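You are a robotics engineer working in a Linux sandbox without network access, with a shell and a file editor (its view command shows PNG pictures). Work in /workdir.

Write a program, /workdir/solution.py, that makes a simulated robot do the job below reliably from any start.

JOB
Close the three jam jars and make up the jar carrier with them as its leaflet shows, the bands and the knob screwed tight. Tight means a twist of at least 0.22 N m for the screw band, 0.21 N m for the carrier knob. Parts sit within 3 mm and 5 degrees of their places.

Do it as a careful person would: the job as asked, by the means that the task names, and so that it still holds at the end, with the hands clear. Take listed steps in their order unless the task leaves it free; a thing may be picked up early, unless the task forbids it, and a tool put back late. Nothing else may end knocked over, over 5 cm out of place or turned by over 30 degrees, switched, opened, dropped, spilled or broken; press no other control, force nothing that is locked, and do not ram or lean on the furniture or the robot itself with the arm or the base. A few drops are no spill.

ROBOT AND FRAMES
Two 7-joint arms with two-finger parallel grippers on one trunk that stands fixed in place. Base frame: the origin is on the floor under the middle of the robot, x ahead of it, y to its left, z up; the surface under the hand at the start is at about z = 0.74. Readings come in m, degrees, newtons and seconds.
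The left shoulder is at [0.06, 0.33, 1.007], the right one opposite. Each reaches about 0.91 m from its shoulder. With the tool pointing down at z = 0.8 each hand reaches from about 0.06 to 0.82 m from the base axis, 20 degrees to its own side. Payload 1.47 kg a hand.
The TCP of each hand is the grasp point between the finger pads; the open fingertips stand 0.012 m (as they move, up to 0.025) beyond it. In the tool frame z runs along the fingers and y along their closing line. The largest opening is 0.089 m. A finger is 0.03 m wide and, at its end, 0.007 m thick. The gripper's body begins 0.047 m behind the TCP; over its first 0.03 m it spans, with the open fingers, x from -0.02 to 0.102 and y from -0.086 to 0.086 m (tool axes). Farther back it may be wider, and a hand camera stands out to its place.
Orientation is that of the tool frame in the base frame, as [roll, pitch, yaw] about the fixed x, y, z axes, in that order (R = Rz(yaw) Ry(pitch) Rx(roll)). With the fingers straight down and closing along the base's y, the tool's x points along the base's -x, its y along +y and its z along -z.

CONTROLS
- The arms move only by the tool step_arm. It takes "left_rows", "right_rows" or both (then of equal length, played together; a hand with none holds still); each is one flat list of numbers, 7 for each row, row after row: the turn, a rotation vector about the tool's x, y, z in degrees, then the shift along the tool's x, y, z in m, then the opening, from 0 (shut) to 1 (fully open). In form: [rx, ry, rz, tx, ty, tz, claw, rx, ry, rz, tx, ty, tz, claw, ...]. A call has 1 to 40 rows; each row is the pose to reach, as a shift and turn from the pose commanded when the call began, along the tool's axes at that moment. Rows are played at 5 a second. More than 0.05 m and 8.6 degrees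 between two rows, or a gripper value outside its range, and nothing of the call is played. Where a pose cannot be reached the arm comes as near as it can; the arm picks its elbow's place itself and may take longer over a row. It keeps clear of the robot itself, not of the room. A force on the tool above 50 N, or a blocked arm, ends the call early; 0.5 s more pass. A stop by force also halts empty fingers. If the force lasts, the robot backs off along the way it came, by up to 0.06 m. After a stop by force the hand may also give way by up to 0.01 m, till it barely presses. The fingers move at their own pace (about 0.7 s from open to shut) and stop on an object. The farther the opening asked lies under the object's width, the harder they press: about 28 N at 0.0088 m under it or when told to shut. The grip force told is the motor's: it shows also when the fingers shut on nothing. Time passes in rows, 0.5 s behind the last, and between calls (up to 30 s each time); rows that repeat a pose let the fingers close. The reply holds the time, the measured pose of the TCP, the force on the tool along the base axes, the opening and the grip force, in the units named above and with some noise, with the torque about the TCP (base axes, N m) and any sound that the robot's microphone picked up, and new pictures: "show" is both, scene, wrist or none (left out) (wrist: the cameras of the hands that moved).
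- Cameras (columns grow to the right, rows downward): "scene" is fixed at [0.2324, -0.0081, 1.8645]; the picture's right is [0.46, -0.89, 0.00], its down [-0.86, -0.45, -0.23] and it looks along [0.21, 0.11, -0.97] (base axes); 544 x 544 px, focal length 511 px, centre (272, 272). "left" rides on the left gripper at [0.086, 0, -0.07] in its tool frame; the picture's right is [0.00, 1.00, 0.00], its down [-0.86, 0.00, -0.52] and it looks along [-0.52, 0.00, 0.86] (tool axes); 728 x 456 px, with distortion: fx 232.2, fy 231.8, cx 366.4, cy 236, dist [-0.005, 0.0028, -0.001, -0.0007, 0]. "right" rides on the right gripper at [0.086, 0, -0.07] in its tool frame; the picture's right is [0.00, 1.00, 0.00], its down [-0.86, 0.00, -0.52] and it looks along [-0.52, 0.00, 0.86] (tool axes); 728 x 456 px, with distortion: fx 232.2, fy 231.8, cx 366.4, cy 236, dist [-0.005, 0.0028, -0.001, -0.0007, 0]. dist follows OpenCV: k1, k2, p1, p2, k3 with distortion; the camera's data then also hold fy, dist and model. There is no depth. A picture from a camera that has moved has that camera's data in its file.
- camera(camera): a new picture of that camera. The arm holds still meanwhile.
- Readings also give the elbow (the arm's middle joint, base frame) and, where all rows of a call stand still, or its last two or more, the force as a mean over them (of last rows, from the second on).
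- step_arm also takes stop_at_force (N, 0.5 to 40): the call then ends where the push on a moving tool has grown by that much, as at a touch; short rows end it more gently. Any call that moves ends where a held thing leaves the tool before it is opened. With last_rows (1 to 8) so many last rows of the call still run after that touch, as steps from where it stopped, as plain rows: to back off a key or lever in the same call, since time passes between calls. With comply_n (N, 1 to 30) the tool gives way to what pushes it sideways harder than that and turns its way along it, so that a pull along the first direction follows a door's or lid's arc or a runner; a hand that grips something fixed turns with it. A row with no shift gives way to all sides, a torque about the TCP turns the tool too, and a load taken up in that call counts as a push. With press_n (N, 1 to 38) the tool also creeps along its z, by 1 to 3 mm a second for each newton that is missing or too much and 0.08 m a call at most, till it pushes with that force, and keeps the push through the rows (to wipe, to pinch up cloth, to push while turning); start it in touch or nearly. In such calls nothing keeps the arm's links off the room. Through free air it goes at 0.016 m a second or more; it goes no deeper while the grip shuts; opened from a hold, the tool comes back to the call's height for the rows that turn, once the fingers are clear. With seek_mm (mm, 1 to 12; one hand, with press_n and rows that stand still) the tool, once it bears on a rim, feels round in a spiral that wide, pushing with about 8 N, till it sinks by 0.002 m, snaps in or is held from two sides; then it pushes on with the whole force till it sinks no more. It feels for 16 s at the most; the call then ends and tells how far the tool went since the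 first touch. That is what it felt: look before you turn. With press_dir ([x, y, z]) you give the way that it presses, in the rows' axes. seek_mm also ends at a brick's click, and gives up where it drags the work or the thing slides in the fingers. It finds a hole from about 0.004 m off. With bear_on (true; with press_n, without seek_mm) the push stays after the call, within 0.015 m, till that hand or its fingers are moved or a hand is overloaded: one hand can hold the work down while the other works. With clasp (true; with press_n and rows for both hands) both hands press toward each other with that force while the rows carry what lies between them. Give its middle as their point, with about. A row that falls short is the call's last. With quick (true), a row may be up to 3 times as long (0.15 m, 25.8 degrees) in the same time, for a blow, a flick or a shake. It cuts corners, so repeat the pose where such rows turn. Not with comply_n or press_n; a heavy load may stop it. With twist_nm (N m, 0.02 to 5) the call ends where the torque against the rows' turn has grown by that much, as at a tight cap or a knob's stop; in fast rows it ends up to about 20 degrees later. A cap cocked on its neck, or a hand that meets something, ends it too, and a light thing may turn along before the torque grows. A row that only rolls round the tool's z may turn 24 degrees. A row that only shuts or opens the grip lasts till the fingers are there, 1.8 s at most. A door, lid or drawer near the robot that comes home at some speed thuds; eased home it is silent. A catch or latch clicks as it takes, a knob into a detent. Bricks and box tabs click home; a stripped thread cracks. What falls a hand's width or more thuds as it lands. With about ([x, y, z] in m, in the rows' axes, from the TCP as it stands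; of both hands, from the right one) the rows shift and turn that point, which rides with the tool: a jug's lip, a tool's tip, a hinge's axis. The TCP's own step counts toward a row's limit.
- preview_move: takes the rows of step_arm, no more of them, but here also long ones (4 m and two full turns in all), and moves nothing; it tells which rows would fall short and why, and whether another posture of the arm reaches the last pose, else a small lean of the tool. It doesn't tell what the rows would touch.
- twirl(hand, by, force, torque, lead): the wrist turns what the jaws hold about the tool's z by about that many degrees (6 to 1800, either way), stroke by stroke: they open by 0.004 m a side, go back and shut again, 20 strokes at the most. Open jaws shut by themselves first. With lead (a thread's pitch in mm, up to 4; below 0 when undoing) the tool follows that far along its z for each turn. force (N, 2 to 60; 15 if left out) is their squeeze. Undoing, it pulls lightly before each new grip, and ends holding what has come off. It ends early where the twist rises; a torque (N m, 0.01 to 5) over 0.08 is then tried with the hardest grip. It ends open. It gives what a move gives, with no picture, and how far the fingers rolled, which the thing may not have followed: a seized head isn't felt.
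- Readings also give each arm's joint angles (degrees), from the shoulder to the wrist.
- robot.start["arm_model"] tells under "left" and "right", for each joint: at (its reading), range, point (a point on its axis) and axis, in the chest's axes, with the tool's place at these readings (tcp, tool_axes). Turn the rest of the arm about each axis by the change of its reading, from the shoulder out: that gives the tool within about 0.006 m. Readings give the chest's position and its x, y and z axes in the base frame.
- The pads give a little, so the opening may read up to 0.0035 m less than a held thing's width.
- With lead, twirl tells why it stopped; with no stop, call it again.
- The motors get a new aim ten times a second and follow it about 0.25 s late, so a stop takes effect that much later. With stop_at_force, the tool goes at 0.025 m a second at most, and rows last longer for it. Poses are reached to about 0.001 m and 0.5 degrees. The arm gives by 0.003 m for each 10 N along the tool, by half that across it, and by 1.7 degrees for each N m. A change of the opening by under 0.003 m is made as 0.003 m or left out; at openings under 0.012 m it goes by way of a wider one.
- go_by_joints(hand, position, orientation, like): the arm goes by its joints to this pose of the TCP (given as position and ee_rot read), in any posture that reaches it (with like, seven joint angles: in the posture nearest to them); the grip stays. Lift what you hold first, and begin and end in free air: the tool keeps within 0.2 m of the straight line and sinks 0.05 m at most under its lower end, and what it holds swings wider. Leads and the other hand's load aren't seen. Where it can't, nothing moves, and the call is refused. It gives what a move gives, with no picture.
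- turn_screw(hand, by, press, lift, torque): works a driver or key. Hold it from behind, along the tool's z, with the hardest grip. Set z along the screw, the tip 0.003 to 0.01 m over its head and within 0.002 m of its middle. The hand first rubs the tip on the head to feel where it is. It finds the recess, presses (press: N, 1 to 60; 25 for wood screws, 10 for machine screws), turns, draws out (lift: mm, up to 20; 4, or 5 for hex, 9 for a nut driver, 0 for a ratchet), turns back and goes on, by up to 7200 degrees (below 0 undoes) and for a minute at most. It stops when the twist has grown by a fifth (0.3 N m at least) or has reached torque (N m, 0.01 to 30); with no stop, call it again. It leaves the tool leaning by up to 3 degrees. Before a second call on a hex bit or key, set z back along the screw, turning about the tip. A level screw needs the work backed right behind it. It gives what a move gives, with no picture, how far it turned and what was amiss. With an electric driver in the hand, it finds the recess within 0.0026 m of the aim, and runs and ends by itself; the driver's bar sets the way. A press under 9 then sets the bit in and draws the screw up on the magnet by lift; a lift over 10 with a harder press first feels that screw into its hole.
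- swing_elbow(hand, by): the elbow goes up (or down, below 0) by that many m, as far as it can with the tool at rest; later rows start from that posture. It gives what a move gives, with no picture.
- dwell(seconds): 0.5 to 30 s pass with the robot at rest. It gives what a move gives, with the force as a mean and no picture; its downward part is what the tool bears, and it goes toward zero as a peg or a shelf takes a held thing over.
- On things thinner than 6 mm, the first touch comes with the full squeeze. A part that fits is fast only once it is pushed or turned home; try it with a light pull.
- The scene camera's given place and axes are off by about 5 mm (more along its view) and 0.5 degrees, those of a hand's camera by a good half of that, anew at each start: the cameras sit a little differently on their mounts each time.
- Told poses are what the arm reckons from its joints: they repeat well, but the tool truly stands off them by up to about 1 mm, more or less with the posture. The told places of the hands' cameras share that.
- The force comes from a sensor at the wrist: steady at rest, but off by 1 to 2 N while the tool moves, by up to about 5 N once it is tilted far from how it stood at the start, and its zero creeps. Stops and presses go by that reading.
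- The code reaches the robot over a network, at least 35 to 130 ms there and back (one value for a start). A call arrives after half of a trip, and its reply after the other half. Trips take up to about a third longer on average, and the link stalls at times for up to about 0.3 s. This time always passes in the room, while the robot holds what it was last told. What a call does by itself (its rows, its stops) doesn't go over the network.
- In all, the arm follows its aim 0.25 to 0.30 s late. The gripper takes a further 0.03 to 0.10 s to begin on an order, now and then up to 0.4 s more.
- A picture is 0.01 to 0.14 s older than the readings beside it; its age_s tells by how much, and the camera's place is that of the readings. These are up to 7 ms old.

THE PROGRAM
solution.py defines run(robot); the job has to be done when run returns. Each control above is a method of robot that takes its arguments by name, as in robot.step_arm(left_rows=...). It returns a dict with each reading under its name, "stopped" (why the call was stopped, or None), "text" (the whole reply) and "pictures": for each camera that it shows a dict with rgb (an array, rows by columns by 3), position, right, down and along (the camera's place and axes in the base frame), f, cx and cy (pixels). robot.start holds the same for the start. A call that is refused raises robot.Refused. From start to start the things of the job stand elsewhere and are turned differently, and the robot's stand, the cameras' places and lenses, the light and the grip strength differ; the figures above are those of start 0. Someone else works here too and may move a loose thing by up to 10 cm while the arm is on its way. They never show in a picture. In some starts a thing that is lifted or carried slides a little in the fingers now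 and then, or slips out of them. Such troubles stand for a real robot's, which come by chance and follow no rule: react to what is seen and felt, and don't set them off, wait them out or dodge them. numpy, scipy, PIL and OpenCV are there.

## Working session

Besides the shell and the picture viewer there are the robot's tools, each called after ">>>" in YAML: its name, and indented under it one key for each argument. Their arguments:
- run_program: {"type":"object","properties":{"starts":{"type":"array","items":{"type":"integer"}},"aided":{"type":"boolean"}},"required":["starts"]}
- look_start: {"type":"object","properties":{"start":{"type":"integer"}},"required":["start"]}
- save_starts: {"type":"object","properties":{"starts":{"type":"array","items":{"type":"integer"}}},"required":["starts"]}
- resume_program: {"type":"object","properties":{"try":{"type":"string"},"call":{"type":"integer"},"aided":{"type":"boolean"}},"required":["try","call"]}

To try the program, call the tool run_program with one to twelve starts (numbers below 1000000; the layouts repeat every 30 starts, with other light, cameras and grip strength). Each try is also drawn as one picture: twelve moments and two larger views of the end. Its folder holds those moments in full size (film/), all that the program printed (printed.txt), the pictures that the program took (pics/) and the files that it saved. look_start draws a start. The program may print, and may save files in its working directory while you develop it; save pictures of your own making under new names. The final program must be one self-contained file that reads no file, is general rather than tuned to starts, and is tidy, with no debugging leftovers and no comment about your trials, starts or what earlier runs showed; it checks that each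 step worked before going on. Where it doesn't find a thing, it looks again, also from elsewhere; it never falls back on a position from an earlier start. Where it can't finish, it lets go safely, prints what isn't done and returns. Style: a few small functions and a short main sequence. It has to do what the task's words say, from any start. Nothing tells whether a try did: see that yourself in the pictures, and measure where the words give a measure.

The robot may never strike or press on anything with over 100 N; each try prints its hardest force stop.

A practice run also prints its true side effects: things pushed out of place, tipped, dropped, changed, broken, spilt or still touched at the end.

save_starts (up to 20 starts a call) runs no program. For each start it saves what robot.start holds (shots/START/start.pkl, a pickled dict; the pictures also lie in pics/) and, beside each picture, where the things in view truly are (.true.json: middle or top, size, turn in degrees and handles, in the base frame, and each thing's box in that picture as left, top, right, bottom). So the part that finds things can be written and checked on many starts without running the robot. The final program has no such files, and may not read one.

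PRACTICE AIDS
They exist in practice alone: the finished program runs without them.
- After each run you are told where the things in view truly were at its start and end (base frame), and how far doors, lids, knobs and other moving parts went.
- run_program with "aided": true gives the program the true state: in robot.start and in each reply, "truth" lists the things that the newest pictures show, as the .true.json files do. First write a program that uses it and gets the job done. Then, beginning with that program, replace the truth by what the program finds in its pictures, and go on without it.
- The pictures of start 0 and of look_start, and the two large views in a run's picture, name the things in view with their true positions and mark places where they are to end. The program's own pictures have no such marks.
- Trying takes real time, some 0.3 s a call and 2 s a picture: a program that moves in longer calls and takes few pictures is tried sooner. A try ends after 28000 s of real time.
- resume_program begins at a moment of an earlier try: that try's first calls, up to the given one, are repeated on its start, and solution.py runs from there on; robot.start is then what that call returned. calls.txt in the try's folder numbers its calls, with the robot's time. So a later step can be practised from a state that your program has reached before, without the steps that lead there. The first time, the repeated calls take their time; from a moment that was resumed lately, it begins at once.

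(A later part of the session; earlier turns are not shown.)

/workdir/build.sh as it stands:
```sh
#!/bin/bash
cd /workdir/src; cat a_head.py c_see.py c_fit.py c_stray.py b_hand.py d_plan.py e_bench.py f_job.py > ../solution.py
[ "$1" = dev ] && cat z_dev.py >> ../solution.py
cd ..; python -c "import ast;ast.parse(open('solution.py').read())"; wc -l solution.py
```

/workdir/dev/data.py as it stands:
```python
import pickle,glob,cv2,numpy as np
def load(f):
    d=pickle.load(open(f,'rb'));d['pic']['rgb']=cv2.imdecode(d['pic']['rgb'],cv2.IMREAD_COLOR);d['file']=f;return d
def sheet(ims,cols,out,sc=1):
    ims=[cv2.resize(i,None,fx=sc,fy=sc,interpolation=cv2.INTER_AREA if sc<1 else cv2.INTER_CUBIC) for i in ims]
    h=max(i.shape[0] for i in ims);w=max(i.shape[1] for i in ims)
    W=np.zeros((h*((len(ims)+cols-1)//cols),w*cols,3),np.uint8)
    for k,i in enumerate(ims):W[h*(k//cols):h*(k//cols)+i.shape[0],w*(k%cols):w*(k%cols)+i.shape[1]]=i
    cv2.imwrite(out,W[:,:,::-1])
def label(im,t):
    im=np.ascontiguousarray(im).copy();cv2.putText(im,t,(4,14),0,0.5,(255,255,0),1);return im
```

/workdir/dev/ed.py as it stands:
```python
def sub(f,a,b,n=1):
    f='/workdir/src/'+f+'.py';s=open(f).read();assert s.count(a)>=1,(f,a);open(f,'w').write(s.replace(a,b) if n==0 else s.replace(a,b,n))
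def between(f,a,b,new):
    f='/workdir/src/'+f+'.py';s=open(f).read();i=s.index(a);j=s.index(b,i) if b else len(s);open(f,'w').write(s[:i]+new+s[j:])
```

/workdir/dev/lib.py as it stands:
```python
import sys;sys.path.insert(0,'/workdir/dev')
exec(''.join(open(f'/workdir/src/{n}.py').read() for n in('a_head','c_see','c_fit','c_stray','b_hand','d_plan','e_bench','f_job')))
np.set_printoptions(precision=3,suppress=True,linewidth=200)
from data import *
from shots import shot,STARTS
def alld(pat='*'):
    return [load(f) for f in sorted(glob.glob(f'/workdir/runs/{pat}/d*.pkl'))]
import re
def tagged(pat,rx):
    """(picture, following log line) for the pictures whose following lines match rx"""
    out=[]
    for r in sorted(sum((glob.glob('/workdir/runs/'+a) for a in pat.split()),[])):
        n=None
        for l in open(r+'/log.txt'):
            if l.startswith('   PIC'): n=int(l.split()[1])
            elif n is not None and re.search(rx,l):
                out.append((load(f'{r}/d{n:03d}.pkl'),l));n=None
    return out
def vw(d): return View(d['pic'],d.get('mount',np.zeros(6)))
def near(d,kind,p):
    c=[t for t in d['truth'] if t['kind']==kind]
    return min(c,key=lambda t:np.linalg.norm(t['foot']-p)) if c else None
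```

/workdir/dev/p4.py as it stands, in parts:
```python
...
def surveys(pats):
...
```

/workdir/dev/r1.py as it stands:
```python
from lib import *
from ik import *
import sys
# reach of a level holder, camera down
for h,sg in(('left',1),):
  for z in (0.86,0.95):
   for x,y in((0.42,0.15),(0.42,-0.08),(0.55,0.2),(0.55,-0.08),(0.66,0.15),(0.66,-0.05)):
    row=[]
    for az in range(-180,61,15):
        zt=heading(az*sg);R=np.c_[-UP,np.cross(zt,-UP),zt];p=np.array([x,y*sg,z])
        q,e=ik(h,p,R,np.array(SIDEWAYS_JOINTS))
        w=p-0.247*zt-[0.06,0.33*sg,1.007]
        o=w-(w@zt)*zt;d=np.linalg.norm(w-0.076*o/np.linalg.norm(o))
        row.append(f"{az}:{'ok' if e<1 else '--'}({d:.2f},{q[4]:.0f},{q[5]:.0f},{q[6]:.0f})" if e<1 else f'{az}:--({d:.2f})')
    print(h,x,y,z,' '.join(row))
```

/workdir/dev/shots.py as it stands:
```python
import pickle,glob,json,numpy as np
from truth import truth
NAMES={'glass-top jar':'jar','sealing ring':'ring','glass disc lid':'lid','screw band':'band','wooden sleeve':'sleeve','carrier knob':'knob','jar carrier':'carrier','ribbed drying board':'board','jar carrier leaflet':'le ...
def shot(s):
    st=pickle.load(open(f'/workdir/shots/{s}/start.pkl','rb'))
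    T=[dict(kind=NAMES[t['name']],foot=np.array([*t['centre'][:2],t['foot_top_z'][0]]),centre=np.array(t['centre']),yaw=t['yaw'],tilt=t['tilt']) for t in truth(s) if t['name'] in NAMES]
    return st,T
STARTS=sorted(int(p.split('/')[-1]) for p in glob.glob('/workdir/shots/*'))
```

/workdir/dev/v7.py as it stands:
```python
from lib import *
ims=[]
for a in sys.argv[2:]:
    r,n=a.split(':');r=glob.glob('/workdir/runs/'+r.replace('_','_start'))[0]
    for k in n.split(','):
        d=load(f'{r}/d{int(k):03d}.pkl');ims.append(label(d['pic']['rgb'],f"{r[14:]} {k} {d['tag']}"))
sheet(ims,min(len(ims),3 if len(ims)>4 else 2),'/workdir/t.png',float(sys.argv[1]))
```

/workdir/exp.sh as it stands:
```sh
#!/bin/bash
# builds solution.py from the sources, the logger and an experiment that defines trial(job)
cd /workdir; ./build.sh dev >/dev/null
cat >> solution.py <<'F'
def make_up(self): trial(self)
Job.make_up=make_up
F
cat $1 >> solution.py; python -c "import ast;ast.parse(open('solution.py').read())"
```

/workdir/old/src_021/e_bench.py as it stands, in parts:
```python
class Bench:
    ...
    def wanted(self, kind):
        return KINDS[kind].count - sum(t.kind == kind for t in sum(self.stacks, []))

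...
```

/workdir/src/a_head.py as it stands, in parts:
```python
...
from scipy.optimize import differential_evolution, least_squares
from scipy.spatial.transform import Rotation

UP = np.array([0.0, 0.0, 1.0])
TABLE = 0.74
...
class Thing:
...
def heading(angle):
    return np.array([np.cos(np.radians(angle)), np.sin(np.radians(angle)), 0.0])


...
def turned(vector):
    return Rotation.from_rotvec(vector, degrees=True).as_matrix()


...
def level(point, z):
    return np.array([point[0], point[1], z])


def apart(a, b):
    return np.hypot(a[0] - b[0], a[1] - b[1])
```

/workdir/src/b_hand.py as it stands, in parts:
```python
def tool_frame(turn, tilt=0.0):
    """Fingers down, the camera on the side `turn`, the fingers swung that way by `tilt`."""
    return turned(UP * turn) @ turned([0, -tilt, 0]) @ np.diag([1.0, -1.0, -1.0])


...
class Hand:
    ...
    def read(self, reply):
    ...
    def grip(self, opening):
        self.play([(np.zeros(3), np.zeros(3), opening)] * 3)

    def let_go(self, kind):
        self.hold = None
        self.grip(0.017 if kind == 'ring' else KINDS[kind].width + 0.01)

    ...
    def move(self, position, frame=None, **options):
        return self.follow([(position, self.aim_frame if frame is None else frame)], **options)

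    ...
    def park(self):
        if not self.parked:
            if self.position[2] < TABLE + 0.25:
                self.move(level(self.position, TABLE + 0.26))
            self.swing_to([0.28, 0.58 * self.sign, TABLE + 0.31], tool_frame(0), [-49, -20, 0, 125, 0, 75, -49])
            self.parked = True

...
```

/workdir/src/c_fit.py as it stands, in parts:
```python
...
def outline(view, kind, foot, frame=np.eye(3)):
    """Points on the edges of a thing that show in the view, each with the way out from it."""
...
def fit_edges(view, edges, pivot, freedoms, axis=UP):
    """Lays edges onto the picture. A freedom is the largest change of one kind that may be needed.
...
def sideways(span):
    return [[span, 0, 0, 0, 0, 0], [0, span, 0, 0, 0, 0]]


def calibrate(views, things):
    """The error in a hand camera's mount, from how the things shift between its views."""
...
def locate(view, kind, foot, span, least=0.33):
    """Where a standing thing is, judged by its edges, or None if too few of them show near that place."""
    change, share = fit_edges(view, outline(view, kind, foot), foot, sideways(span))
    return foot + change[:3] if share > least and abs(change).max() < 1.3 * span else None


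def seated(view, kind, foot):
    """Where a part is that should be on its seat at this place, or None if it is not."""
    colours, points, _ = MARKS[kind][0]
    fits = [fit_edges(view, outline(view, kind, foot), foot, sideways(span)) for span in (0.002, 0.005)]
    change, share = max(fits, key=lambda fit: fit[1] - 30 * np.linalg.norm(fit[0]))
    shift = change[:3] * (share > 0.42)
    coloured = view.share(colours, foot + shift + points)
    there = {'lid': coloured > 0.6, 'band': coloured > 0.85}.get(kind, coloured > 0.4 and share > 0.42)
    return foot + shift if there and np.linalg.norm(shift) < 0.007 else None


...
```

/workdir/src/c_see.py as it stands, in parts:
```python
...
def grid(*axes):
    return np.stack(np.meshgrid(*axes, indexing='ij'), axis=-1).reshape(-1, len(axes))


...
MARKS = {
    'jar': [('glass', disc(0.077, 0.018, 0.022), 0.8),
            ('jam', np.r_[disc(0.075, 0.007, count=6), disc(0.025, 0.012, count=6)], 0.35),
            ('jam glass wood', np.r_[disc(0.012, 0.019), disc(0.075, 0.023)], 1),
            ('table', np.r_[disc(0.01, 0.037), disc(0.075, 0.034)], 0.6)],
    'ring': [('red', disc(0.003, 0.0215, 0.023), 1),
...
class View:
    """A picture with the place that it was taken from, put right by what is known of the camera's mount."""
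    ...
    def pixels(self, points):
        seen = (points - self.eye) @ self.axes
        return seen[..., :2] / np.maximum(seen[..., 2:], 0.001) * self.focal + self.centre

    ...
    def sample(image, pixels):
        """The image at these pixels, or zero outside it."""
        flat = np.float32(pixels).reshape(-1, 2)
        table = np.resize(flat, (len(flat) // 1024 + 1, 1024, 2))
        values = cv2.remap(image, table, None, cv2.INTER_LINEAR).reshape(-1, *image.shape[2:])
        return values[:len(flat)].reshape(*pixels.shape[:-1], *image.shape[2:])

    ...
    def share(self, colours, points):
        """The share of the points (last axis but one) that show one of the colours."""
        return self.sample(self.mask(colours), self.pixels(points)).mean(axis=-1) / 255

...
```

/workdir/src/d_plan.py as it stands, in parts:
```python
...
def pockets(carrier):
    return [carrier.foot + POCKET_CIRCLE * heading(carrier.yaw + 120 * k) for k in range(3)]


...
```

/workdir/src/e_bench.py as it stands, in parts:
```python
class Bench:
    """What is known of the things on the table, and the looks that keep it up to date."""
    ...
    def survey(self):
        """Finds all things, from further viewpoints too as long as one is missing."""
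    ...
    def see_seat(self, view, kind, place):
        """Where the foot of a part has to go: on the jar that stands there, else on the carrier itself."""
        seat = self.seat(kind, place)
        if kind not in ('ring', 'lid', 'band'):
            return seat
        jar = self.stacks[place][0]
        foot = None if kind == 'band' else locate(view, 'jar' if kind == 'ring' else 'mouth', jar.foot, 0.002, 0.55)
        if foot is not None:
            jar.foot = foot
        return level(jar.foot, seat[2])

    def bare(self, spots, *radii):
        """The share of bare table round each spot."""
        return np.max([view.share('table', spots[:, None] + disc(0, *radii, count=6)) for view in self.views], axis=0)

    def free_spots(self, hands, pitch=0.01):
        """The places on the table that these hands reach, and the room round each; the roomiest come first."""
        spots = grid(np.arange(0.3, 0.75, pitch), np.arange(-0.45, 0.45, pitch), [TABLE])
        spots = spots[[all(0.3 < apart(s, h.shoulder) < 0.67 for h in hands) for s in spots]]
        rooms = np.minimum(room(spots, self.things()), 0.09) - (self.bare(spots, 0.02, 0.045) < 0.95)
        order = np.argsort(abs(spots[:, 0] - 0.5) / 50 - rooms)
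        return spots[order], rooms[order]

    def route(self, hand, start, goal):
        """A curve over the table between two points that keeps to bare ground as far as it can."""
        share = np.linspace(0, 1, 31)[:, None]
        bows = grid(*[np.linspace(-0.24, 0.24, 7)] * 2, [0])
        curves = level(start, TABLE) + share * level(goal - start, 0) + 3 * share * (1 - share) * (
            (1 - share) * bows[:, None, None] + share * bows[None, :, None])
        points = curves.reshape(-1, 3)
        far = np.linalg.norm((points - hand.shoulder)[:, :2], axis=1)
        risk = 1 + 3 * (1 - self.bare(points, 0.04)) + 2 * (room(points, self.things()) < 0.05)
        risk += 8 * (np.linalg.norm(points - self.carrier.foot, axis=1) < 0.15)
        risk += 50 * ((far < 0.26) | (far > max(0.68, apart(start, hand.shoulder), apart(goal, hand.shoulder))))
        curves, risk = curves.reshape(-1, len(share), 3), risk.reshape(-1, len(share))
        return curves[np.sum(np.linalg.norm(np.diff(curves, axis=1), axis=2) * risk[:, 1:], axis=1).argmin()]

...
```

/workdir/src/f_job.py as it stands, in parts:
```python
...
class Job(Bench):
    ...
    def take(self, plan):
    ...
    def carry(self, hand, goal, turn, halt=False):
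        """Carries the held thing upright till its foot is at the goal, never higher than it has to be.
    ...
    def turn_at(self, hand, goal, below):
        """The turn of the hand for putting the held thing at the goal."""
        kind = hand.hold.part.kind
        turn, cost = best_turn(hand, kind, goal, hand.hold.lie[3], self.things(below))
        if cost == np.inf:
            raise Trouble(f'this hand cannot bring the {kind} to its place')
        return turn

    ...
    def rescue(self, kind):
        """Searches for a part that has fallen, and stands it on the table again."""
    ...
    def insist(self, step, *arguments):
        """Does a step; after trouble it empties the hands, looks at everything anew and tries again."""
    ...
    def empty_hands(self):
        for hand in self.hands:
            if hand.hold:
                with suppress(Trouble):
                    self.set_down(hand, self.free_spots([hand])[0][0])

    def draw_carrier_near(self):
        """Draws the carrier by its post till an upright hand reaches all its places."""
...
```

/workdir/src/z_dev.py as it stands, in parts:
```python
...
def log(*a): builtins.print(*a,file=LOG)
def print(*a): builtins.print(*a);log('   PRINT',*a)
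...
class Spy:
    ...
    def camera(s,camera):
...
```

```bash
cd /workdir && python dev/rep.py '030*' | grep -v "closed jar" | cut -c1-200 | head -60; grep -h "STOP=" runs/030_start72/log.txt | sed 's/.*STOP=//' | sed 's/[0-9.]\+/N/g' | sort | uniq -c; cat > exp/setup.py <<'E'
def setup(job):
    for h in job.hands: h.park()
    job.robot.camera(camera='scene');T=LAST['T']
    c=[t for t in T if t['kind']=='carrier'][0]
    car=Thing('carrier',level(c['foot'],TABLE),c['yaw']+30)
    Z={'jar':0.748,'ring':0.822,'lid':0.826,'band':0.817}
    for k,p in enumerate(pockets(car)):
        st=[Thing(n,level(t['foot'],z)) for n,z in Z.items() for t in T if t['kind']==n and apart(t['foot'],p)<0.004 and abs(t['foot'][2]-z)<0.004 and min(t['tilt'],180-t['tilt'])<4]
        if any(t.kind=='band' for t in st): st=[Thing('closed jar',level(st[0].foot,0.748))];done=list(Z)
        else: done=list(Z)[:1+list(Z).index(st[-1].kind)] if st else []
        job.stacks[k]=st
        for n in done: job.wanted[n]-=1
    job.survey()
    job.carrier.yaw=car.yaw
    job.calibrate()
    print('setup',job.wanted)
E
cat exp/setup.py > exp/r1.py; cat >> exp/r1.py <<'E'
def trial(job):
    setup(job)
    for k in range(3):
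        if job.stacks[k][-1].kind=='jar': job.insist(job.fit,'ring',k)
E
./exp.sh exp/r1.py; tail -2 runs/029_start72/calls.txt; tail -2 runs/027_start61/calls.txt; tail -2 runs/029_start74/calls.txt
```

```text
== 030_start66 872
   102.4  HOLD jar review_hold<bring 0.002 [ 0.3 0. 2. -0.3] share 0.81 TRUE (([-0.1, -0.3, 2.6]), 0)
   102.4  HOLD jar review_hold<bring 0.012 [ 0.3 0. 2. -0.3] share 0.83 TRUE (([-0.1, -0.3, 2.6]), 0)
   238.0  HOLD ring review_hold<put_on 0.002 [-1.6 -0.6 2.1 1.4] share 0.79 TRUE (([-0.9, -0.8, 0.8]), 2)
   669.3  SEEK [ 3.9 0.6 -18.2]
   918.9  HOLD band review_hold<bring 0.002 [-0.2 -0.5 -6.2 0.9] share 0.76 TRUE (([-0.4, 0.7, -6.8]), 0)
   918.9  HOLD band review_hold<bring 0.012 [-0.2 -0.4 -6.2 0.6] share 0.80 TRUE (([-0.4, 0.7, -6.8]), 0)
   927.3  HOLD band review_hold<put_on 0.002 [-0.1 -0. -5.4 -0.8] share 0.80 TRUE (([ 0.5, 0.6, -5.8]), 1)
   927.3  HOLD band review_hold<put_on 0.012 [-0.2 -0. -5.4 -0.8] share 0.84 TRUE (([ 0.5, 0.6, -5.8]), 1)
   1109.8  HOLD sleeve review_hold<put_on 0.002 [ 0.4 0.2 -2.5 0.7] share 0.78 TRUE (([-0.6, -0.1, -2.1]), 0)
   1109.8  HOLD sleeve review_hold<put_on 0.012 [ 0.5 0.2 -2.6 0.7] share 0.72 TRUE (([-0.6, -0.1, -2.1]), 0)
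   1347.9  HEIGHT knob [0.5032 0.1333 0.8728] share 0.69 [0.502 0.133 0.875]
   1347.9  PRINT The carrier is made up; the bands and the knob are tight.
   twists [0.42, 0.48, 0.47, 0.46] loc err p50/p95 [0.5 1.3]
== 030_start70 923
   143.9  HOLD jar review_hold<bring 0.002 [ 1.1 -0.1 -0.5 -1.1] share 0.31 TRUE (([-1.7, -0. , 20.8]), 0)
   143.9  HOLD jar review_hold<bring 0.012 [11.3 -0.2 12.1 4.4] share 0.47 TRUE (([-1.7, -0. , 20.8]), 0)
   143.9  PRINT Looking again: the jar lies askew in the fingers
   192.3  LOC jar <lambda><look_at_seat<fit None share 0.09 moved None ERR None 0
   303.0  HOLD ring review_hold<bring 0.002 [-0. -0.1 -0.4 3.4] share 0.70 TRUE (([ 0. , 0.2, -0.7]), 4)
   303.0  HOLD ring review_hold<bring 0.012 [-0. -0.1 -0.3 3.4] share 0.68 TRUE (([ 0. , 0.2, -0.7]), 4)
   545.6  HOLD band review_hold<bring 0.002 [ 0.1 0.1 -3.6 0.4] share 0.91 TRUE (([-0.2, 0.2, -3.4]), 0)
   545.6  HOLD band review_hold<bring 0.012 [ 0.1 0.1 -3.6 0.4] share 0.91 TRUE (([-0.2, 0.2, -3.4]), 0)
   1269.0  HOLD knob review_hold<put_on 0.002 [-0.9 -0.2 4.9 1.1] share 0.83 TRUE (([-0.3, -0.5, 4.1]), 0)
   1269.0  HOLD knob review_hold<put_on 0.012 [-0.9 -0.2 4.9 1.1] share 0.83 TRUE (([-0.3, -0.5, 4.1]), 0)
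   1436.8  HEIGHT knob [0.5607 0.0322 0.8755] share 0.69 [0.561 0.032 0.875]
   1436.8  PRINT The carrier is made up; the bands and the knob are tight.
   twists [0.46, 0.43, 0.43, 0.44] loc err p50/p95 [0.5 1. ]
== 030_start72 875
   238.3 r carry<bring<put_on [0.5656, 0.1362, 0.9116] [180.0, 0.1, 39.9] ...  w 0.0 q 31 12 stopped in row 40 (right hand): the held thing left the tool; the commanded pose is now the measured one ST
   239.8  PRINT Looking again: the ring slipped out of the fingers
   278.6  LOC ring <lambda><look_at_seat<fit None share 0.62 moved None ERR None 180
   338.7  HOLD ring grasp<take 0.002 [-0.4 -0.1 -2.3 0.4] share 0.81 TRUE (([-0.7, -1.5, -0. ]), 1)
   381.4  HOLD ring grasp<take 0.002 [ 0.5 0.2 -0.4 -0.2] share 0.88 TRUE (([ 0.4, -0.2, -0. ]), 180)
   384.0  HOLD ring review_hold<bring 0.002 [-0.1 -0.1 0.3 0.4] share 0.89 TRUE (([ 0.3, 0.5, -0.2]), 180)
   384.0  HOLD ring review_hold<bring 0.012 [-0.1 -0.1 0.3 0.4] share 0.89 TRUE (([ 0.3, 0.5, -0.2]), 180)
   394.2  HOLD ring review_hold<put_on 0.002 [ 0.2 -0.2 -0.4 0. ] share 0.79 TRUE (([ 0.4, 0.1, -0.2]), 180)
   394.2  HOLD ring review_hold<put_on 0.012 [ 0.2 -0.2 -0.5 -0. ] share 0.82 TRUE (([ 0.4, 0.1, -0.2]), 180)
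   515.1  LOC mouth see_seat<put_on<fit None share 0.45 moved None ERR None 0
   566.8  SHORT band 4.2
   584.3  SEEK [ 2.5 1. -6. ]
   971.8  SHORT band 5.0
   989.2  SEEK [-0.3 1.4 -7.2]
   1378.6  HEIGHT knob [0.5067 0.1101 0.8768] share 0.72 [0.507 0.11 0.875]
   1378.6  PRINT The carrier is made up; the bands and the knob are tight.
   twists [0.45, 0.51, 0.47, 0.55] loc err p50/p95 [0.6 1.3]
== 030_start74 856
   145.7  HOLD jar review_hold<bring 0.002 [ 0.8 0.3 -1.1 2.6] share 0.58 TRUE (([-0.1, 0.2, -0.5]), 0)
   154.3  HOLD jar review_hold<put_on 0.002 [-0.4 -0.2 1.1 -2.6] share 0.73 TRUE (([ 1. , -1.2, 0.6]), 3)
   154.3  HOLD jar review_hold<put_on 0.012 [-0.4 -0.2 1.1 -2.6] share 0.73 TRUE (([ 1. , -1.2, 0.6]), 3)
   391.4  LOC lid take<fit<insist None share 0.30 moved None ERR None 0
   391.4  PRINT Looking again: the lid is no longer where it stood
   708.8  SEEK [ -1.3 -2.4 -18.3]
   1323.6  HEIGHT knob [0.4823 0.1543 0.8736] share 0.66 [0.482 0.154 0.875]
   1323.6  PRINT The carrier is made up; the bands and the knob are tight.
   twists [0.44, 0.65, 0.51, 0.54] loc err p50/p95 [0.7 1.3]
== 030_start76 833
   683.1  SHORT band 16.6
   687.7  SEEK [ -0.9 -0.4 -16.4]
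   1104.5  SHORT knob 2.9
      5 e commanded pose is now the measured one
     20 row's line, as far along as the tool got
355 778.4 s go_by_joints
356 778.5 s camera
270 609.5 s go_by_joints
271 609.6 s camera
282 619.7 s step_arm
283 622.2 s go_by_joints
```

>>> resume_program:
  try: "029_start66"
  call: 374
  aided: true

```text
start 66: the program ran to its end; ended at 1201 s after 150 calls; force stops 0; side effects: none; picture: runs/031_start66/film.png
truly, at the start (base frame, m): jar carrier middle [0.502, 0.133, 0.813], turned 88.0 degrees; glass-top jar middle [0.735, 0.117, 0.782], turned -122.0 degrees; sealing ring middle [0.465, -0.063, 0.756], turned -98.0 degrees; glass disc lid middle [0.637, -0.178, 0.746], turned -98.0 degrees; glass-top jar middle [0.551, 0.321, 0.782], turned 89.0 degrees; sealing ring middle [0.454, -0.144, 0.756], turned -98.0 degrees; glass disc lid middle [0.7, -0.104, 0.746], turned -102.0 degrees; glass-top jar middle [0.66, 0.315, 0.782], turned 138.0 degrees; sealing ring middle [0.443, -0.225, 0.756], turned -98.0 degrees; glass disc lid middle [0.575, -0.287, 0.746], turned 71.0 degrees; wooden sleeve middle [0.584, -0.005, 0.77], turned -138.0 degrees; screw band middle [0.674, 0.224, 0.753], turned 10.0 degrees; screw band middle [0.485, 0.42, 0.753], turned 148.0 degrees; screw band middle [0.813, 0.434, 0.753], turned 121.0 degrees; carrier knob middle [0.756, 0.017, 0.755], turned -77.0 degrees; ribbed drying board middle [0.454, -0.144, 0.747], turned -98.0 degrees
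truly, at the end (base frame, m): jar carrier middle [0.502, 0.133, 0.813], turned 88.0 degrees; glass-top jar middle [0.565, 0.13, 0.79], turned -103.0 degrees; sealing ring middle [0.475, 0.188, 0.824], turned 169.0 degrees; glass disc lid middle [0.637, -0.178, 0.746], turned -98.0 degrees; glass-top jar middle [0.47, 0.081, 0.79], turned -32.0 degrees; sealing ring middle [0.566, 0.13, 0.824], turned 73.0 degrees; glass disc lid middle [0.7, -0.104, 0.746], turned -102.0 degrees; glass-top jar middle [0.475, 0.188, 0.79], turned -112.0 degrees; sealing ring middle [0.464, 0.079, 0.83], turned -155.0 degrees; glass disc lid middle [0.575, -0.287, 0.746], turned 71.0 degrees; wooden sleeve middle [0.584, -0.005, 0.77], turned -138.0 degrees; screw band middle [0.674, 0.224, 0.753], turned 10.0 degrees; screw band middle [0.485, 0.42, 0.753], turned 148.0 degrees; screw band middle [0.813, 0.434, 0.753], turned 121.0 degrees; carrier knob middle [0.756, 0.017, 0.755], turned -77.0 degrees
setup {'closed jar': 0, 'jar': 0, 'ring': 1, 'lid': 3, 'band': 3, 'sleeve': 1, 'knob': 1}
Looking again: the ring does not sit in its place
The carrier is made up; the bands and the knob are tight.
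```

```bash
cd /workdir && python dev/rep.py '031*' | cut -c1-230; grep -n -A14 "GRIP" runs/031_start66/log.txt | cut -c1-200 | head -40; grep -n -B14 -A1 "does not sit" runs/031_start66/log.txt | cut -c1-200;  tail -12 runs/031_start66/log.txt | cut -c1-200
```

```text
== 031_start66 181
   955.9  PRINT setup {'closed jar': 0, 'jar': 0, 'ring': 1, 'lid': 3, 'band': 3, 'sleeve': 1, 'knob': 1}
   999.3  STRAY ring near [0.41 0.18 0.75] fit [0.4123 0.1788 0.7526] [-0.31 0.08 0.95] tilt 19 misfit 0.08 TRUE (([-1.7, -0.2, 3.6]), 17)
   999.3  GRIP left (([0.4259, 0.1622, 0.7755]), 220, 0, 0)
   1109.8  LOC jar see_seat<put_on<fit None share 0.20 moved None ERR None 0
   1116.9  LOC ring <lambda><check_seated<fit None share 0.41 moved None ERR None 19
   1116.9  PRINT Looking again: the ring does not sit in its place
   1197.5  PRINT The carrier is made up; the bands and the knob are tight.
   twists [] loc err p50/p95 [0.7 0.8]
78:   GRIP left (array([0.4259, 0.1622, 0.7755]), 220, 0, 0)
79-1001.8 l move<travel<stand_up [0.4101, 0.1798, 0.95] [-179.9, 0.1, 111.7] F [-1.2, 0.0, -0.2] T 0.01 w 0.0221 q 52 115 
80-1009.2 l move<travel<stand_up [0.4259, 0.1625, 0.95] [-179.9, 0.1, -139.9] F [-1.3, 0.0, -0.1] T 0.01 w 0.0221 q 19 -119 
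81-1015.2 l move<travel<stand_up [0.4255, 0.162, 0.8254] [-179.9, 0.1, -139.8] F [-1.0, -0.1, 0.3] T 0.01 w 0.0221 q 20 -115 
82-1016.5 l move<settle<stand_up [0.426, 0.1622, 0.8153] [-179.9, 0.1, -139.8] F [-1.2, -0.2, -0.2] T 0.01 w 0.0221 q 20 -114 
83-1019.1 l move<stand_up<rescue [0.425, 0.1621, 0.7747] [-179.9, 0.0, -140.3] F [-1.3, -0.2, 0.0] T 0.01 w 0.0221 q 19 -111 
84-1020.8 l grip<stand_up<rescue [0.425, 0.1621, 0.7748] [-179.9, 0.0, -140.3] F [-1.4, -0.1, 0.0] T 0.01 w 0.0109 q 19 -111 
85-1030.0 l carry<stand_up<rescue [0.5556, 0.3404, 0.8202] [-180.0, 0.2, -14.3] F [-1.1, -0.1, -0.3] T 0.0 w 0.0109 q 7 -13 
86-1031.8 l carry<stand_up<rescue [0.5703, 0.3516, 0.8201] [-179.9, 0.1, 0.0] F [-1.2, -0.1, 0.1] T 0.01 w 0.0109 q 5 -1 
87-1039.8 l carry<set_down<stand_up [0.5702, 0.3517, 0.82] [-179.9, 0.1, 0.0] F [-1.2, 0.0, 0.1] T 0.01 w 0.0109 q 5 -1 
88-1043.1 l move<set_down<stand_up [0.5704, 0.3522, 0.7664] [-179.9, 0.1, 0.0] F [-1.4, -0.2, 0.8] T 0.01 w 0.0109 q 4 0 stopped in row 2 (left hand): the force on the tool changed by as much as was a
89-1044.5 l grip<let_go<leave [0.5705, 0.3521, 0.7664] [-179.9, 0.1, 0.0] F [-1.1, -0.3, 0.3] T 0.01 w 0.0167 q 4 0 
90-1045.9 l move<leave<set_down [0.5705, 0.3517, 0.8191] [-179.9, 0.1, 0.0] F [-1.3, -0.4, 0.1] T 0.01 w 0.0167 q 4 -1 
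91-1047.9 l move<travel<survey [0.5696, 0.3516, 0.9905] [-179.9, -0.1, 0.0] F [-1.2, -0.1, 0.1] T 0.0 w 0.0887 q 5 -2 
92-1050.2 l move<travel<survey [0.3789, 0.4502, 1.0789] [179.9, -20.0, 0.1] F [-1.5, -0.3, 0.1] T 0.02 w 0.0887 q -9 -21 
126-   PIC 39 put_on<fit
127-   HOLD ring review_hold<put_on 0.002 [-0.8 -0.4  1.7  2.5] share 0.44 TRUE (array([ 0.1,  1. , -0.1]), 0)
128-   HOLD ring review_hold<put_on 0.012 [-0.7 -0.4  1.7  2.5] share 0.46 TRUE (array([ 0.1,  1. , -0.1]), 0)
129-   LOC carrier see_carrier<put_on<fit [0.5018 0.1327 0.74  ] share 0.66 moved [ 0.3 -0.3] ERR [-0.2 -0.3 -0. ] 0
130-   CARRIER [0.5018 0.1327 0.74  ] 114.4 share 0.66 -3.6
131-   LOC jar see_seat<put_on<fit None share 0.20 moved None ERR None 0
132-1111.3 l move<lower<put_on [0.4526, 0.0628, 0.9116] [-179.8, -2.4, -30.0] F [-1.3, -0.3, 0.0] T 0.01 w 0.0109 q 54 8 
133-1112.7 l move<settle<lower [0.4528, 0.0628, 0.8647] [-179.8, -2.4, -30.0] F [-1.5, -0.3, 0.0] T 0.02 w 0.0109 q 51 14 
134-1114.0 l move<lower<put_on [0.4532, 0.0631, 0.8574] [179.9, -2.3, -30.0] F [-1.1, -0.1, 0.3] T 0.01 w 0.0109 q 53 16 stopped in row 2 (left hand): the force on the tool changed by as much as was a
135-   SHORT ring -1.3
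136-1115.5 l grip<let_go<leave [0.4531, 0.063, 0.8576] [179.9, -2.3, -30.0] F [-1.7, -0.6, 0.4] T 0.02 w 0.0167 q 53 16 
137-1116.9 l move<leave<put_on [0.4523, 0.0633, 0.9107] [179.9, -2.3, -30.0] F [-1.2, -0.2, -0.2] T 0.01 w 0.0167 q 56 8 
138-   PIC 40 check_seated<fit
139-   LOC ring <lambda><check_seated<fit None share 0.41 moved None ERR None 19
140:   PRINT Looking again: the ring does not sit in its place
141-1118.4 l move<travel<survey [0.4516, 0.0627, 0.9902] [179.9, -2.6, -30.0] F [-1.3, -0.3, 0.0] T 0.01 w 0.0887 q 55 2 
1169.3 r move<travel<survey [0.6802, -0.1007, 1.0808] [179.9, -20.0, 0.0] F [-0.1, -0.1, -0.6] T 0.0 w 0.0887 q 118 6 
   PIC 53 survey<insist
1172.8 r swing_to<park<survey [0.2796, -0.5802, 1.0492] [-179.9, 0.2, 0.0] F [0.0, -0.2, -0.6] T 0.01 w 0.0887 q -1 -48 
   PIC 54 survey<insist
   STOCK False [('carrier', [0.502, 0.133, 0.74], np.float64(114.35597289292234)), ('leaflet', [0.828, 0.098, 0.74], 3), ('board', [0.456, -0.146, 0.74], 84), ('lid', [0.636, -0.178, 0.74], 0), ('lid'
1195.7 l move<travel<look_at_seat [0.463, 0.0798, 0.9504] [-179.9, -0.2, -31.8] F [-1.4, -0.2, 0.2] T 0.0 w 0.0887 q 56 2 
1197.5 l move<travel<look_at_seat [0.4621, 0.08, 0.9302] [-179.9, -0.2, -31.8] F [-1.5, 0.0, 0.0] T 0.01 w 0.0887 q 55 4 
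   PIC 55 look_at_seat<fit
   LOC ring <lambda><look_at_seat<fit [0.4641 0.0798 0.822 ] share 0.42 moved [ 1.8 -0.3] ERR [0.1 0.8 3. ] 19
   PRINT The carrier is made up; the bands and the knob are tight.
1199.1 l move<park<<module> [0.4628, 0.0798, 1.0004] [-179.9, -0.1, -31.8] F [-1.7, -0.3, -0.1] T 0.0 w 0.0887 q 54 0 
1201.1 l swing_to<park<<module> [0.2793, 0.5803, 1.0498] [179.9, 0.0, 0.1] F [-1.7, -0.2, 0.1] T 0.01 w 0.0887 q -1 -48 
```

```bash
cd /workdir/dev && cat > s5.py <<'E'
from lib import *
import collections
for n in (40,55):
    d=load(f'/workdir/runs/031_start66/d{n:03d}.pkl');v=vw(d);j=near(d,'jar',np.array([0.47,0.08,0.75]))
    f=level(j['foot'],0.822);colours,points,_=MARKS['ring'][0]
    for s in (0.002,0.005):
        c,sh=fit_edges(v,outline(v,'ring',f),f,sideways(s));print(n,c[:2]*1000,sh,v.share(colours,f+c[:3]+points))
D=collections.defaultdict(list)
for f in glob.glob('/workdir/runs/02[89]*/log.txt')+glob.glob('/workdir/runs/030*/log.txt'):
    for l in open(f):
        m=re.match(r'   LOC (closed jar|\w+) <lambda><(check_seated|look_at).*share (\S+) moved \[(.*?)\]',l)
        if m: D[m[1]].append((np.hypot(*map(float,m[4].split())),float(m[3])))
for k,a in D.items():
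    a=np.array(a);print(k,len(a),np.sort(a[:,0])[-5:].round(1),np.sort(a[:,1])[:5])
E
python s5.py; python v7.py 0.9 031_66:39,40,55,29
```

```text
40 [-0.033 -0.387] 0.4931506849315068 0.12238562091503268
40 [-5.67  -1.365] 0.4246575342465753 0.6294117647058823
55 [-0.311 -1.689] 0.4520547945205479 0.16209150326797386
55 [-5.686 -1.566] 0.4794520547945205 0.6205882352941177
jar 84 [1.5 1.6 1.7 1.7 1.9] [0.13 0.69 0.69 0.7  0.7 ]
ring 79 [1.9 2.  2.1 2.3 3. ] [0.55 0.56 0.58 0.58 0.59]
lid 75 [2.2 2.3 2.3 2.3 5.3] [0.37 0.42 0.43 0.43 0.43]
band 144 [2.2 2.2 2.3 2.8 3. ] [0.56 0.61 0.63 0.63 0.64]
closed jar 72 [2.1 2.2 2.2 2.5 3.1] [0.56 0.57 0.63 0.64 0.64]
sleeve 24 [0.9 1.2 1.2 2.9 3.9] [0.56 0.56 0.57 0.59 0.6 ]
knob 48 [1.4 1.5 1.6 1.6 1.7] [0.56 0.56 0.58 0.58 0.58]
```

View /workdir/t.png

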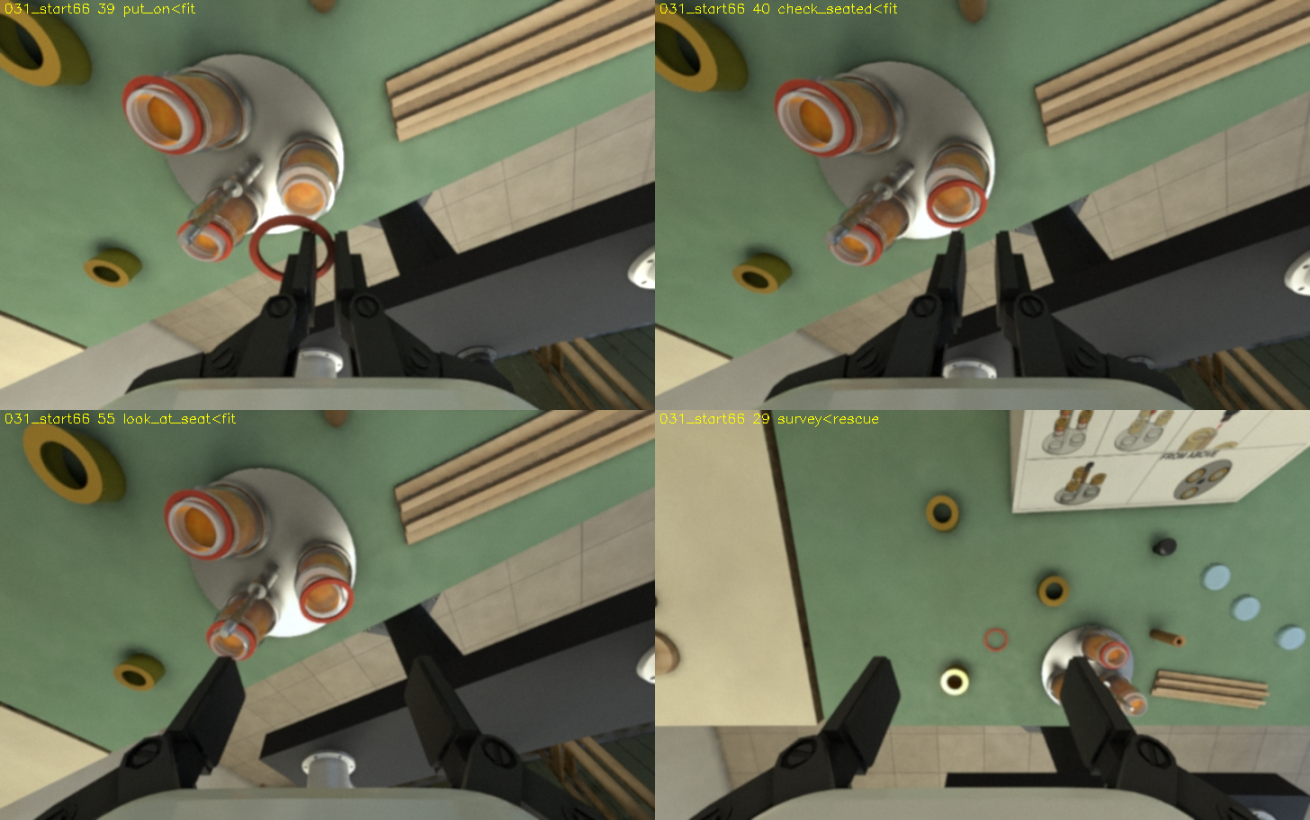

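```bash
cd /workdir && PYTHONPATH=dev python - <<'E'
from ed import *
sub('c_fit',"coloured > 0.4 and share > 0.42)","coloured > 0.45 and share > 0.49)")
sub('e_bench','''        foot = None if kind == 'band' else locate(view, 'jar' if kind == 'ring' else 'mouth', jar.foot, 0.002, 0.55)
        if foot is not None:
            jar.foot = foot
        return''','''        for shape, span in {'ring': [('jar', 0.002), ('jar', 0.007)], 'lid': [('mouth', 0.002)], 'band': []}[kind]:
            foot = locate(view, shape, jar.foot, span, 0.55)
            if foot is not None:
                jar.foot = foot
                break
        return''')
E
python - <<'E'
s=open('/workdir/exp/setup.py').read()
s=s.replace("    job.carrier.yaw=car.yaw\n","    job.carrier.yaw=car.yaw;job.carrier.foot=car.foot\n")
s+='''
def again(job,kind):
    if sum(t.kind==kind for t in job.loose)<job.wanted[kind]:
        job.rescue(kind)
        print('rescued' if sum(t.kind==kind for t in job.loose)>=job.wanted[kind] else 'NOT RESCUED')
    else: print('found standing')
def stage(job,kind,at,tilt=0,roll=0,turn=None):
    plan=job.plan(kind,level(at,TABLE+0.16),[],True)
    job.take(plan);h=plan.hand
    turn=job.turn_at(h,level(at,TABLE+0.16),[]) if turn is None else turn
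    job.carry(h,at,turn)
    if tilt or roll: h.move(h.position,tool_frame(turn,tilt)@turned([roll,0,0]))
    h.let_go(kind);h.grip(h.opening+0.006);h.move(h.position+0.05*UP)
    job.survey()
    job.insist(again,job,kind)
    return sum(t.kind==kind for t in job.loose)>=job.wanted[kind]
'''
open('/workdir/exp/setup.py','w').write(s)
E
cat exp/setup.py > exp/r1.py; cat >> exp/r1.py <<'E'
def trial(job):
    setup(job)
    job.insist(again,job,'ring')
    c=job.carrier;k=[len(s) for s in job.stacks].index(1);a=c.yaw+120*k
    for r,da,z in ((0.075,0,0.147),(0.062,15,0.147),(0.09,10,0.147),(0.10,40,0.12),(0.08,-60,0.147),(0.05,60,0.147)):
        print('DROP',r,da,z)
        if not stage(job,'ring',c.foot+r*heading(a+da)+z*UP): break
E
./exp.sh exp/r1.py; tail -1 runs/031_start66/calls.txt
```

```text
524 1201.1 s go_by_joints
```

>>> resume_program:
  try: "029_start66"
  call: 374
  aided: true

```text
start 66: the program ran to its end; ended at 1099 s after 107 calls; force stops 0; side effects: jc ring2 on the floor; picture: runs/032_start66/film.png
truly, at the start (base frame, m): jar carrier middle [0.502, 0.133, 0.813], turned 88.0 degrees; glass-top jar middle [0.735, 0.117, 0.782], turned -122.0 degrees; sealing ring middle [0.465, -0.063, 0.756], turned -98.0 degrees; glass disc lid middle [0.637, -0.178, 0.746], turned -98.0 degrees; glass-top jar middle [0.551, 0.321, 0.782], turned 89.0 degrees; sealing ring middle [0.454, -0.144, 0.756], turned -98.0 degrees; glass disc lid middle [0.7, -0.104, 0.746], turned -102.0 degrees; glass-top jar middle [0.66, 0.315, 0.782], turned 138.0 degrees; sealing ring middle [0.443, -0.225, 0.756], turned -98.0 degrees; glass disc lid middle [0.575, -0.287, 0.746], turned 71.0 degrees; wooden sleeve middle [0.584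, -0.005, 0.77], turned -138.0 degrees; screw band middle [0.674, 0.224, 0.753], turned 10.0 degrees; screw band middle [0.485, 0.42, 0.753], turned 148.0 degrees; screw band middle [0.813, 0.434, 0.753], turned 121.0 degrees; carrier knob middle [0.756, 0.017, 0.755], turned -77.0 degrees; ribbed drying board middle [0.454, -0.144, 0.747], turned -98.0 degrees
truly, at the end (base frame, m): 
setup {'closed jar': 0, 'jar': 0, 'ring': 1, 'lid': 3, 'band': 3, 'sleeve': 1, 'knob': 1}
rescued
DROP 0.075 0 0.147
Not finished: the ring slipped out of the fingers
```

```bash
cd /workdir && tail -14 runs/032_start66/log.txt | cut -c1-250; echo; for r in runs/02[7-9]* runs/03*; do grep -B1 "left the tool" $r/log.txt | grep "left the tool" | awk -v r=$r '{print r,$1,$2,$3,$4,$5,$6,$7,$8,$9}' | tr '\n' ' '; grep -c "PLAN ring" $r/log.txt; done | grep runs | cut -c1-330
```

```text
   PIC 35 take<stage
   LOC ring spot<take<stage [0.5695 0.3355 0.74  ] share 1.00 moved [-0.3 -0. ] ERR [0.5 0.5 0. ] 0
1084.2 l move<settle<take [0.5692, 0.3161, 0.7839] [180.0, 0.1, 0.2] F [-1.3, -0.1, -0.1] T 0.0 w 0.0224 q 26 14 
   PIC 36 take<stage
   LOC ring take<stage<trial [0.5693 0.3357 0.74  ] share 0.90 moved [-0.2  0.2] ERR [0.3 0.7 0. ] 0
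1086.1 l move<take<stage [0.5701, 0.3164, 0.765] [180.0, 0.1, -0.3] F [-1.5, -0.5, 0.7] T 0.0 w 0.0224 q 25 15 stopped in row 3 (left hand): the force on the tool changed by as much as was asked; the commanded pose now lies on the row's line, as far 
1087.5 l grip<grasp<take [0.57, 0.3164, 0.765] [180.0, 0.1, -0.3] F [-1.4, -0.4, 0.3] T 0.01 w 0.0109 q 25 15 
   PIC 37 grasp<take
   HOLD ring grasp<take 0.002 [ 0.8  0.6 -0.2  0.5] share 0.88 TRUE (array([ 0.5,  0.5, -0. ]), 0)
1093.6 l carry<stage<trial [0.3416, 0.1578, 0.799] [-179.8, 0.1, -13.1] F [-1.3, -0.2, 0.4] T 0.01 w 0.0 q 45 9 heard: thud | stopped in row 27 (left hand): the held thing left the tool; the commanded pose is now the measured one STOP=e commanded pos
1095.0 l grip<let_go<check_hold [0.3416, 0.1581, 0.7988] [-179.9, 0.1, -13.1] F [-1.3, -0.2, 0.2] T 0.0 w 0.0167 q 45 9 heard: thud, thud
   PRINT Not finished: the ring slipped out of the fingers
1097.2 l move<park<<module> [0.3411, 0.1586, 1.0001] [-179.9, 0.1, -13.1] F [-1.3, -0.2, -0.2] T 0.0 w 0.0167 q 31 2 
1099.2 l swing_to<park<<module> [0.2797, 0.5803, 1.05] [-180.0, -0.3, 0.0] F [-1.2, -0.2, -0.2] T 0.0 w 0.0167 q -2 -48 

runs/027_start60 201.8 l carry<bring<put_on [0.5246, 0.2284, 0.8408] [179.9, -0.2, 13.8] runs/027_start60 343.1 r carry<bring<put_on [0.3783, -0.0704, 0.7803] [179.9, -0.1, 3.9] 4
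runs/027_start61 280.9 l carry<bring<put_on [0.4862, 0.0767, 0.8705] [179.9, 0.3, -39.9] 27
runs/028_start47 216.7 l carry<bring<put_on [0.5232, 0.1641, 0.8107] [179.8, -0.1, 10.6] runs/028_start47 978.1 l carry<tighten_band<fit [0.6656, 0.1569, 0.8771] [179.9, 0.0, 19.6] 4
runs/028_start48 281.0 r carry<bring<put_on [0.3413, -0.1585, 0.7805] [180.0, 0.3, -25.6] runs/028_start48 1086.1 r carry<tighten_band<fit [0.5315, 0.1466, 0.8608] [179.7, -0.3, 20.7] 4
runs/028_start49 498.9 r carry<bring<put_on [0.4735, -0.2361, 0.7938] [-179.7, 0.2, 5.0] runs/028_start49 560.5 r carry<bring<put_on [0.6731, -0.0401, 0.8361] [179.8, 0.1, 88.8] 4
runs/028_start60 262.3 r carry<bring<put_on [0.6497, -0.0041, 0.786] [180.0, 0.0, 34.8] runs/028_start60 322.5 r carry<bring<put_on [0.626, -0.007, 0.8075] [-180.0, 0.1, 28.0] runs/028_start60 386.9 r carry<bring<put_on [0.5648, -0.2032, 0.7926] [179.9, 0.1, 18.5] 7
runs/029_start64 352.0 r carry<bring<put_on [0.6103, -0.3584, 0.7926] [-180.0, 0.0, 5.4] 4
runs/029_start66 220.3 r carry<bring<put_on [0.353, 0.136, 0.7992] [-180.0, 0.3, 35.3] runs/029_start66 335.6 r carry<bring<put_on [0.4215, 0.2137, 0.8705] [-179.9, 0.0, 56.6] 29
runs/029_start74 183.2 l carry<bring<put_on [0.532, 0.2883, 0.8413] [-180.0, -0.1, 26.3] runs/029_start74 389.3 r carry<bring<put_on [0.4549, 0.2454, 0.8698] [-179.9, 0.2, 46.5] 4
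runs/030_start72 238.3 r carry<bring<put_on [0.5656, 0.1362, 0.9116] [180.0, 0.1, 39.9] 4
runs/032_start66 1093.6 l carry<stage<trial [0.3416, 0.1578, 0.799] [-179.8, 0.1, -13.1] 1
```

```bash
cd /workdir && PYTHONPATH=dev python - <<'E'
from ed import *
sub('a_head','from scipy.spatial.transform','from scipy.spatial import ConvexHull\nfrom scipy.spatial.transform')
sub('e_bench','''    def free_spots(self''','''    def near_edge(self, points):
        """How far the points reach into the strip along the rim of the table, where a thing could roll off."""
        xs, ys = np.arange(0.15, 1.1, 0.01), np.arange(-0.8, 0.9, 0.01)
        spots = grid(xs, ys, [TABLE])
        green = self.bare(spots, 0.005) > 0.95
        labels = cv2.connectedComponents(np.uint8(green).reshape(len(xs), -1))[1].ravel()
        rims = ConvexHull(spots[labels == np.bincount(labels[green]).argmax(), :2]).equations
        return np.maximum((points[:, :2] @ rims[:, :2].T + rims[:, 2]).max(axis=1) + 0.09, 0)

    def free_spots(self''')
sub('e_bench','''        order = np.argsort(abs(spots[:, 0] - 0.5) / 50 - rooms)''','''        order = np.argsort(abs(spots[:, 0] - 0.5) / 50 + self.near_edge(spots) - rooms)''')
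sub('e_bench','''        risk += 8 * (np.linalg.norm(points - self.carrier.foot, axis=1) < 0.15)
''','''        risk += 8 * (np.linalg.norm(points - self.carrier.foot, axis=1) < 0.13) + 500 * self.near_edge(points)
''')
s=open('/workdir/exp/setup.py').read()
s=s.replace('''    job.carry(h,at,turn)
    if tilt or roll: h.move(h.position,tool_frame(turn,tilt)@turned([roll,0,0]))
''','''    with suppress(Trouble):
        job.carry(h,at,turn)
        if tilt or roll: h.move(h.position,tool_frame(turn,tilt)@turned([roll,0,0]))
''')
open('/workdir/exp/setup.py','w').write(s)
E
cat > dev/e3.py <<'E'
from p4 import *
import time
ims=[];seen=set()
for r,D,T in surveys(sys.argv[1:]):
    if r in seen: continue
    seen.add(r)
    DD=[load(f) for f in D];b=Bench.__new__(Bench);b.views=[vw(d) for d in DD]
    P=grid(np.arange(0.15,1.1,0.004),np.arange(-0.8,0.9,0.004),[TABLE]);t0=time.time();e=b.near_edge(P)
    im=DD[-1]['pic']['rgb'].copy()
    for sel,c in (((e>0)&(e<0.004),(255,255,0)),(abs(e-0.09)<0.002,(255,0,0))):
        for u in b.views[-1].pixels(P[sel]).astype(int): cv2.circle(im,tuple(map(int,u)),1,c,-1)
    ims.append(label(im,r));print(r,round(time.time()-t0,2))
sheet(ims,4,'/workdir/t.png',0.6)
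E
cd dev; python e3.py '030*'
```

```text
030_start66 0.05
030_start70 0.05
030_start72 0.04
030_start74 0.04
030_start76 0.04
030_start77 0.04
030_start78 0.05
030_start79 0.05
```

View /workdir/t.png

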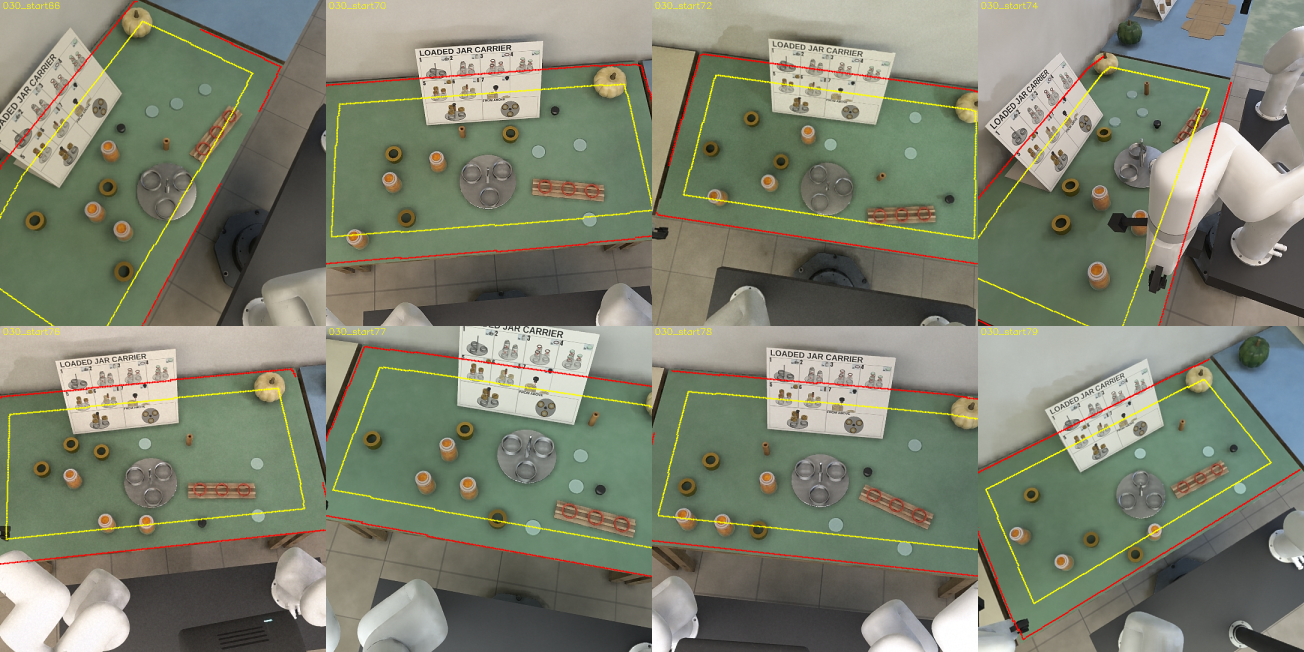

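```bash
cd /workdir/dev && cat > e4.py <<'E'
from p4 import *
ims=[];seen=set()
for r,D,T in surveys(sys.argv[1:]):
    n=int(r.split('start')[1])%30
    if n in seen: continue
    seen.add(n)
    DD=[load(f) for f in D];V=[vw(d) for d in DD]
    xs,ys=np.arange(1.05,0.2,-0.0025),np.arange(0.85,-0.75,-0.0025)
    P=grid(xs,ys,[TABLE+0.03])
    im=View.sample(DD[-1]['pic']['rgb'],V[-1].pixels(P)).reshape(len(xs),len(ys),3).copy()
    ims.append(label(im,r))
sheet(ims,4,'/workdir/t.png',0.55)
E
python e4.py '030*' '029*' '028*'; cd ..; cat exp/setup.py > exp/r1.py; cat >> exp/r1.py <<'E'
def trial(job):
    setup(job)
    job.insist(again,job,'ring')
    c=job.carrier;k=[len(s) for s in job.stacks].index(1);a=c.yaw+120*k
    for r,da,z in ((0.072,0,0.147),(0.062,15,0.147),(0.07,30,0.147),(0.10,60,0.12),(0.08,60,0.147),(0.05,60,0.147)):
        print('DROP',r,da,z)
        if not stage(job,'ring',c.foot+r*heading(a+da)+z*UP): break
E
./exp.sh exp/r1.py
```

```text
(no output)
```

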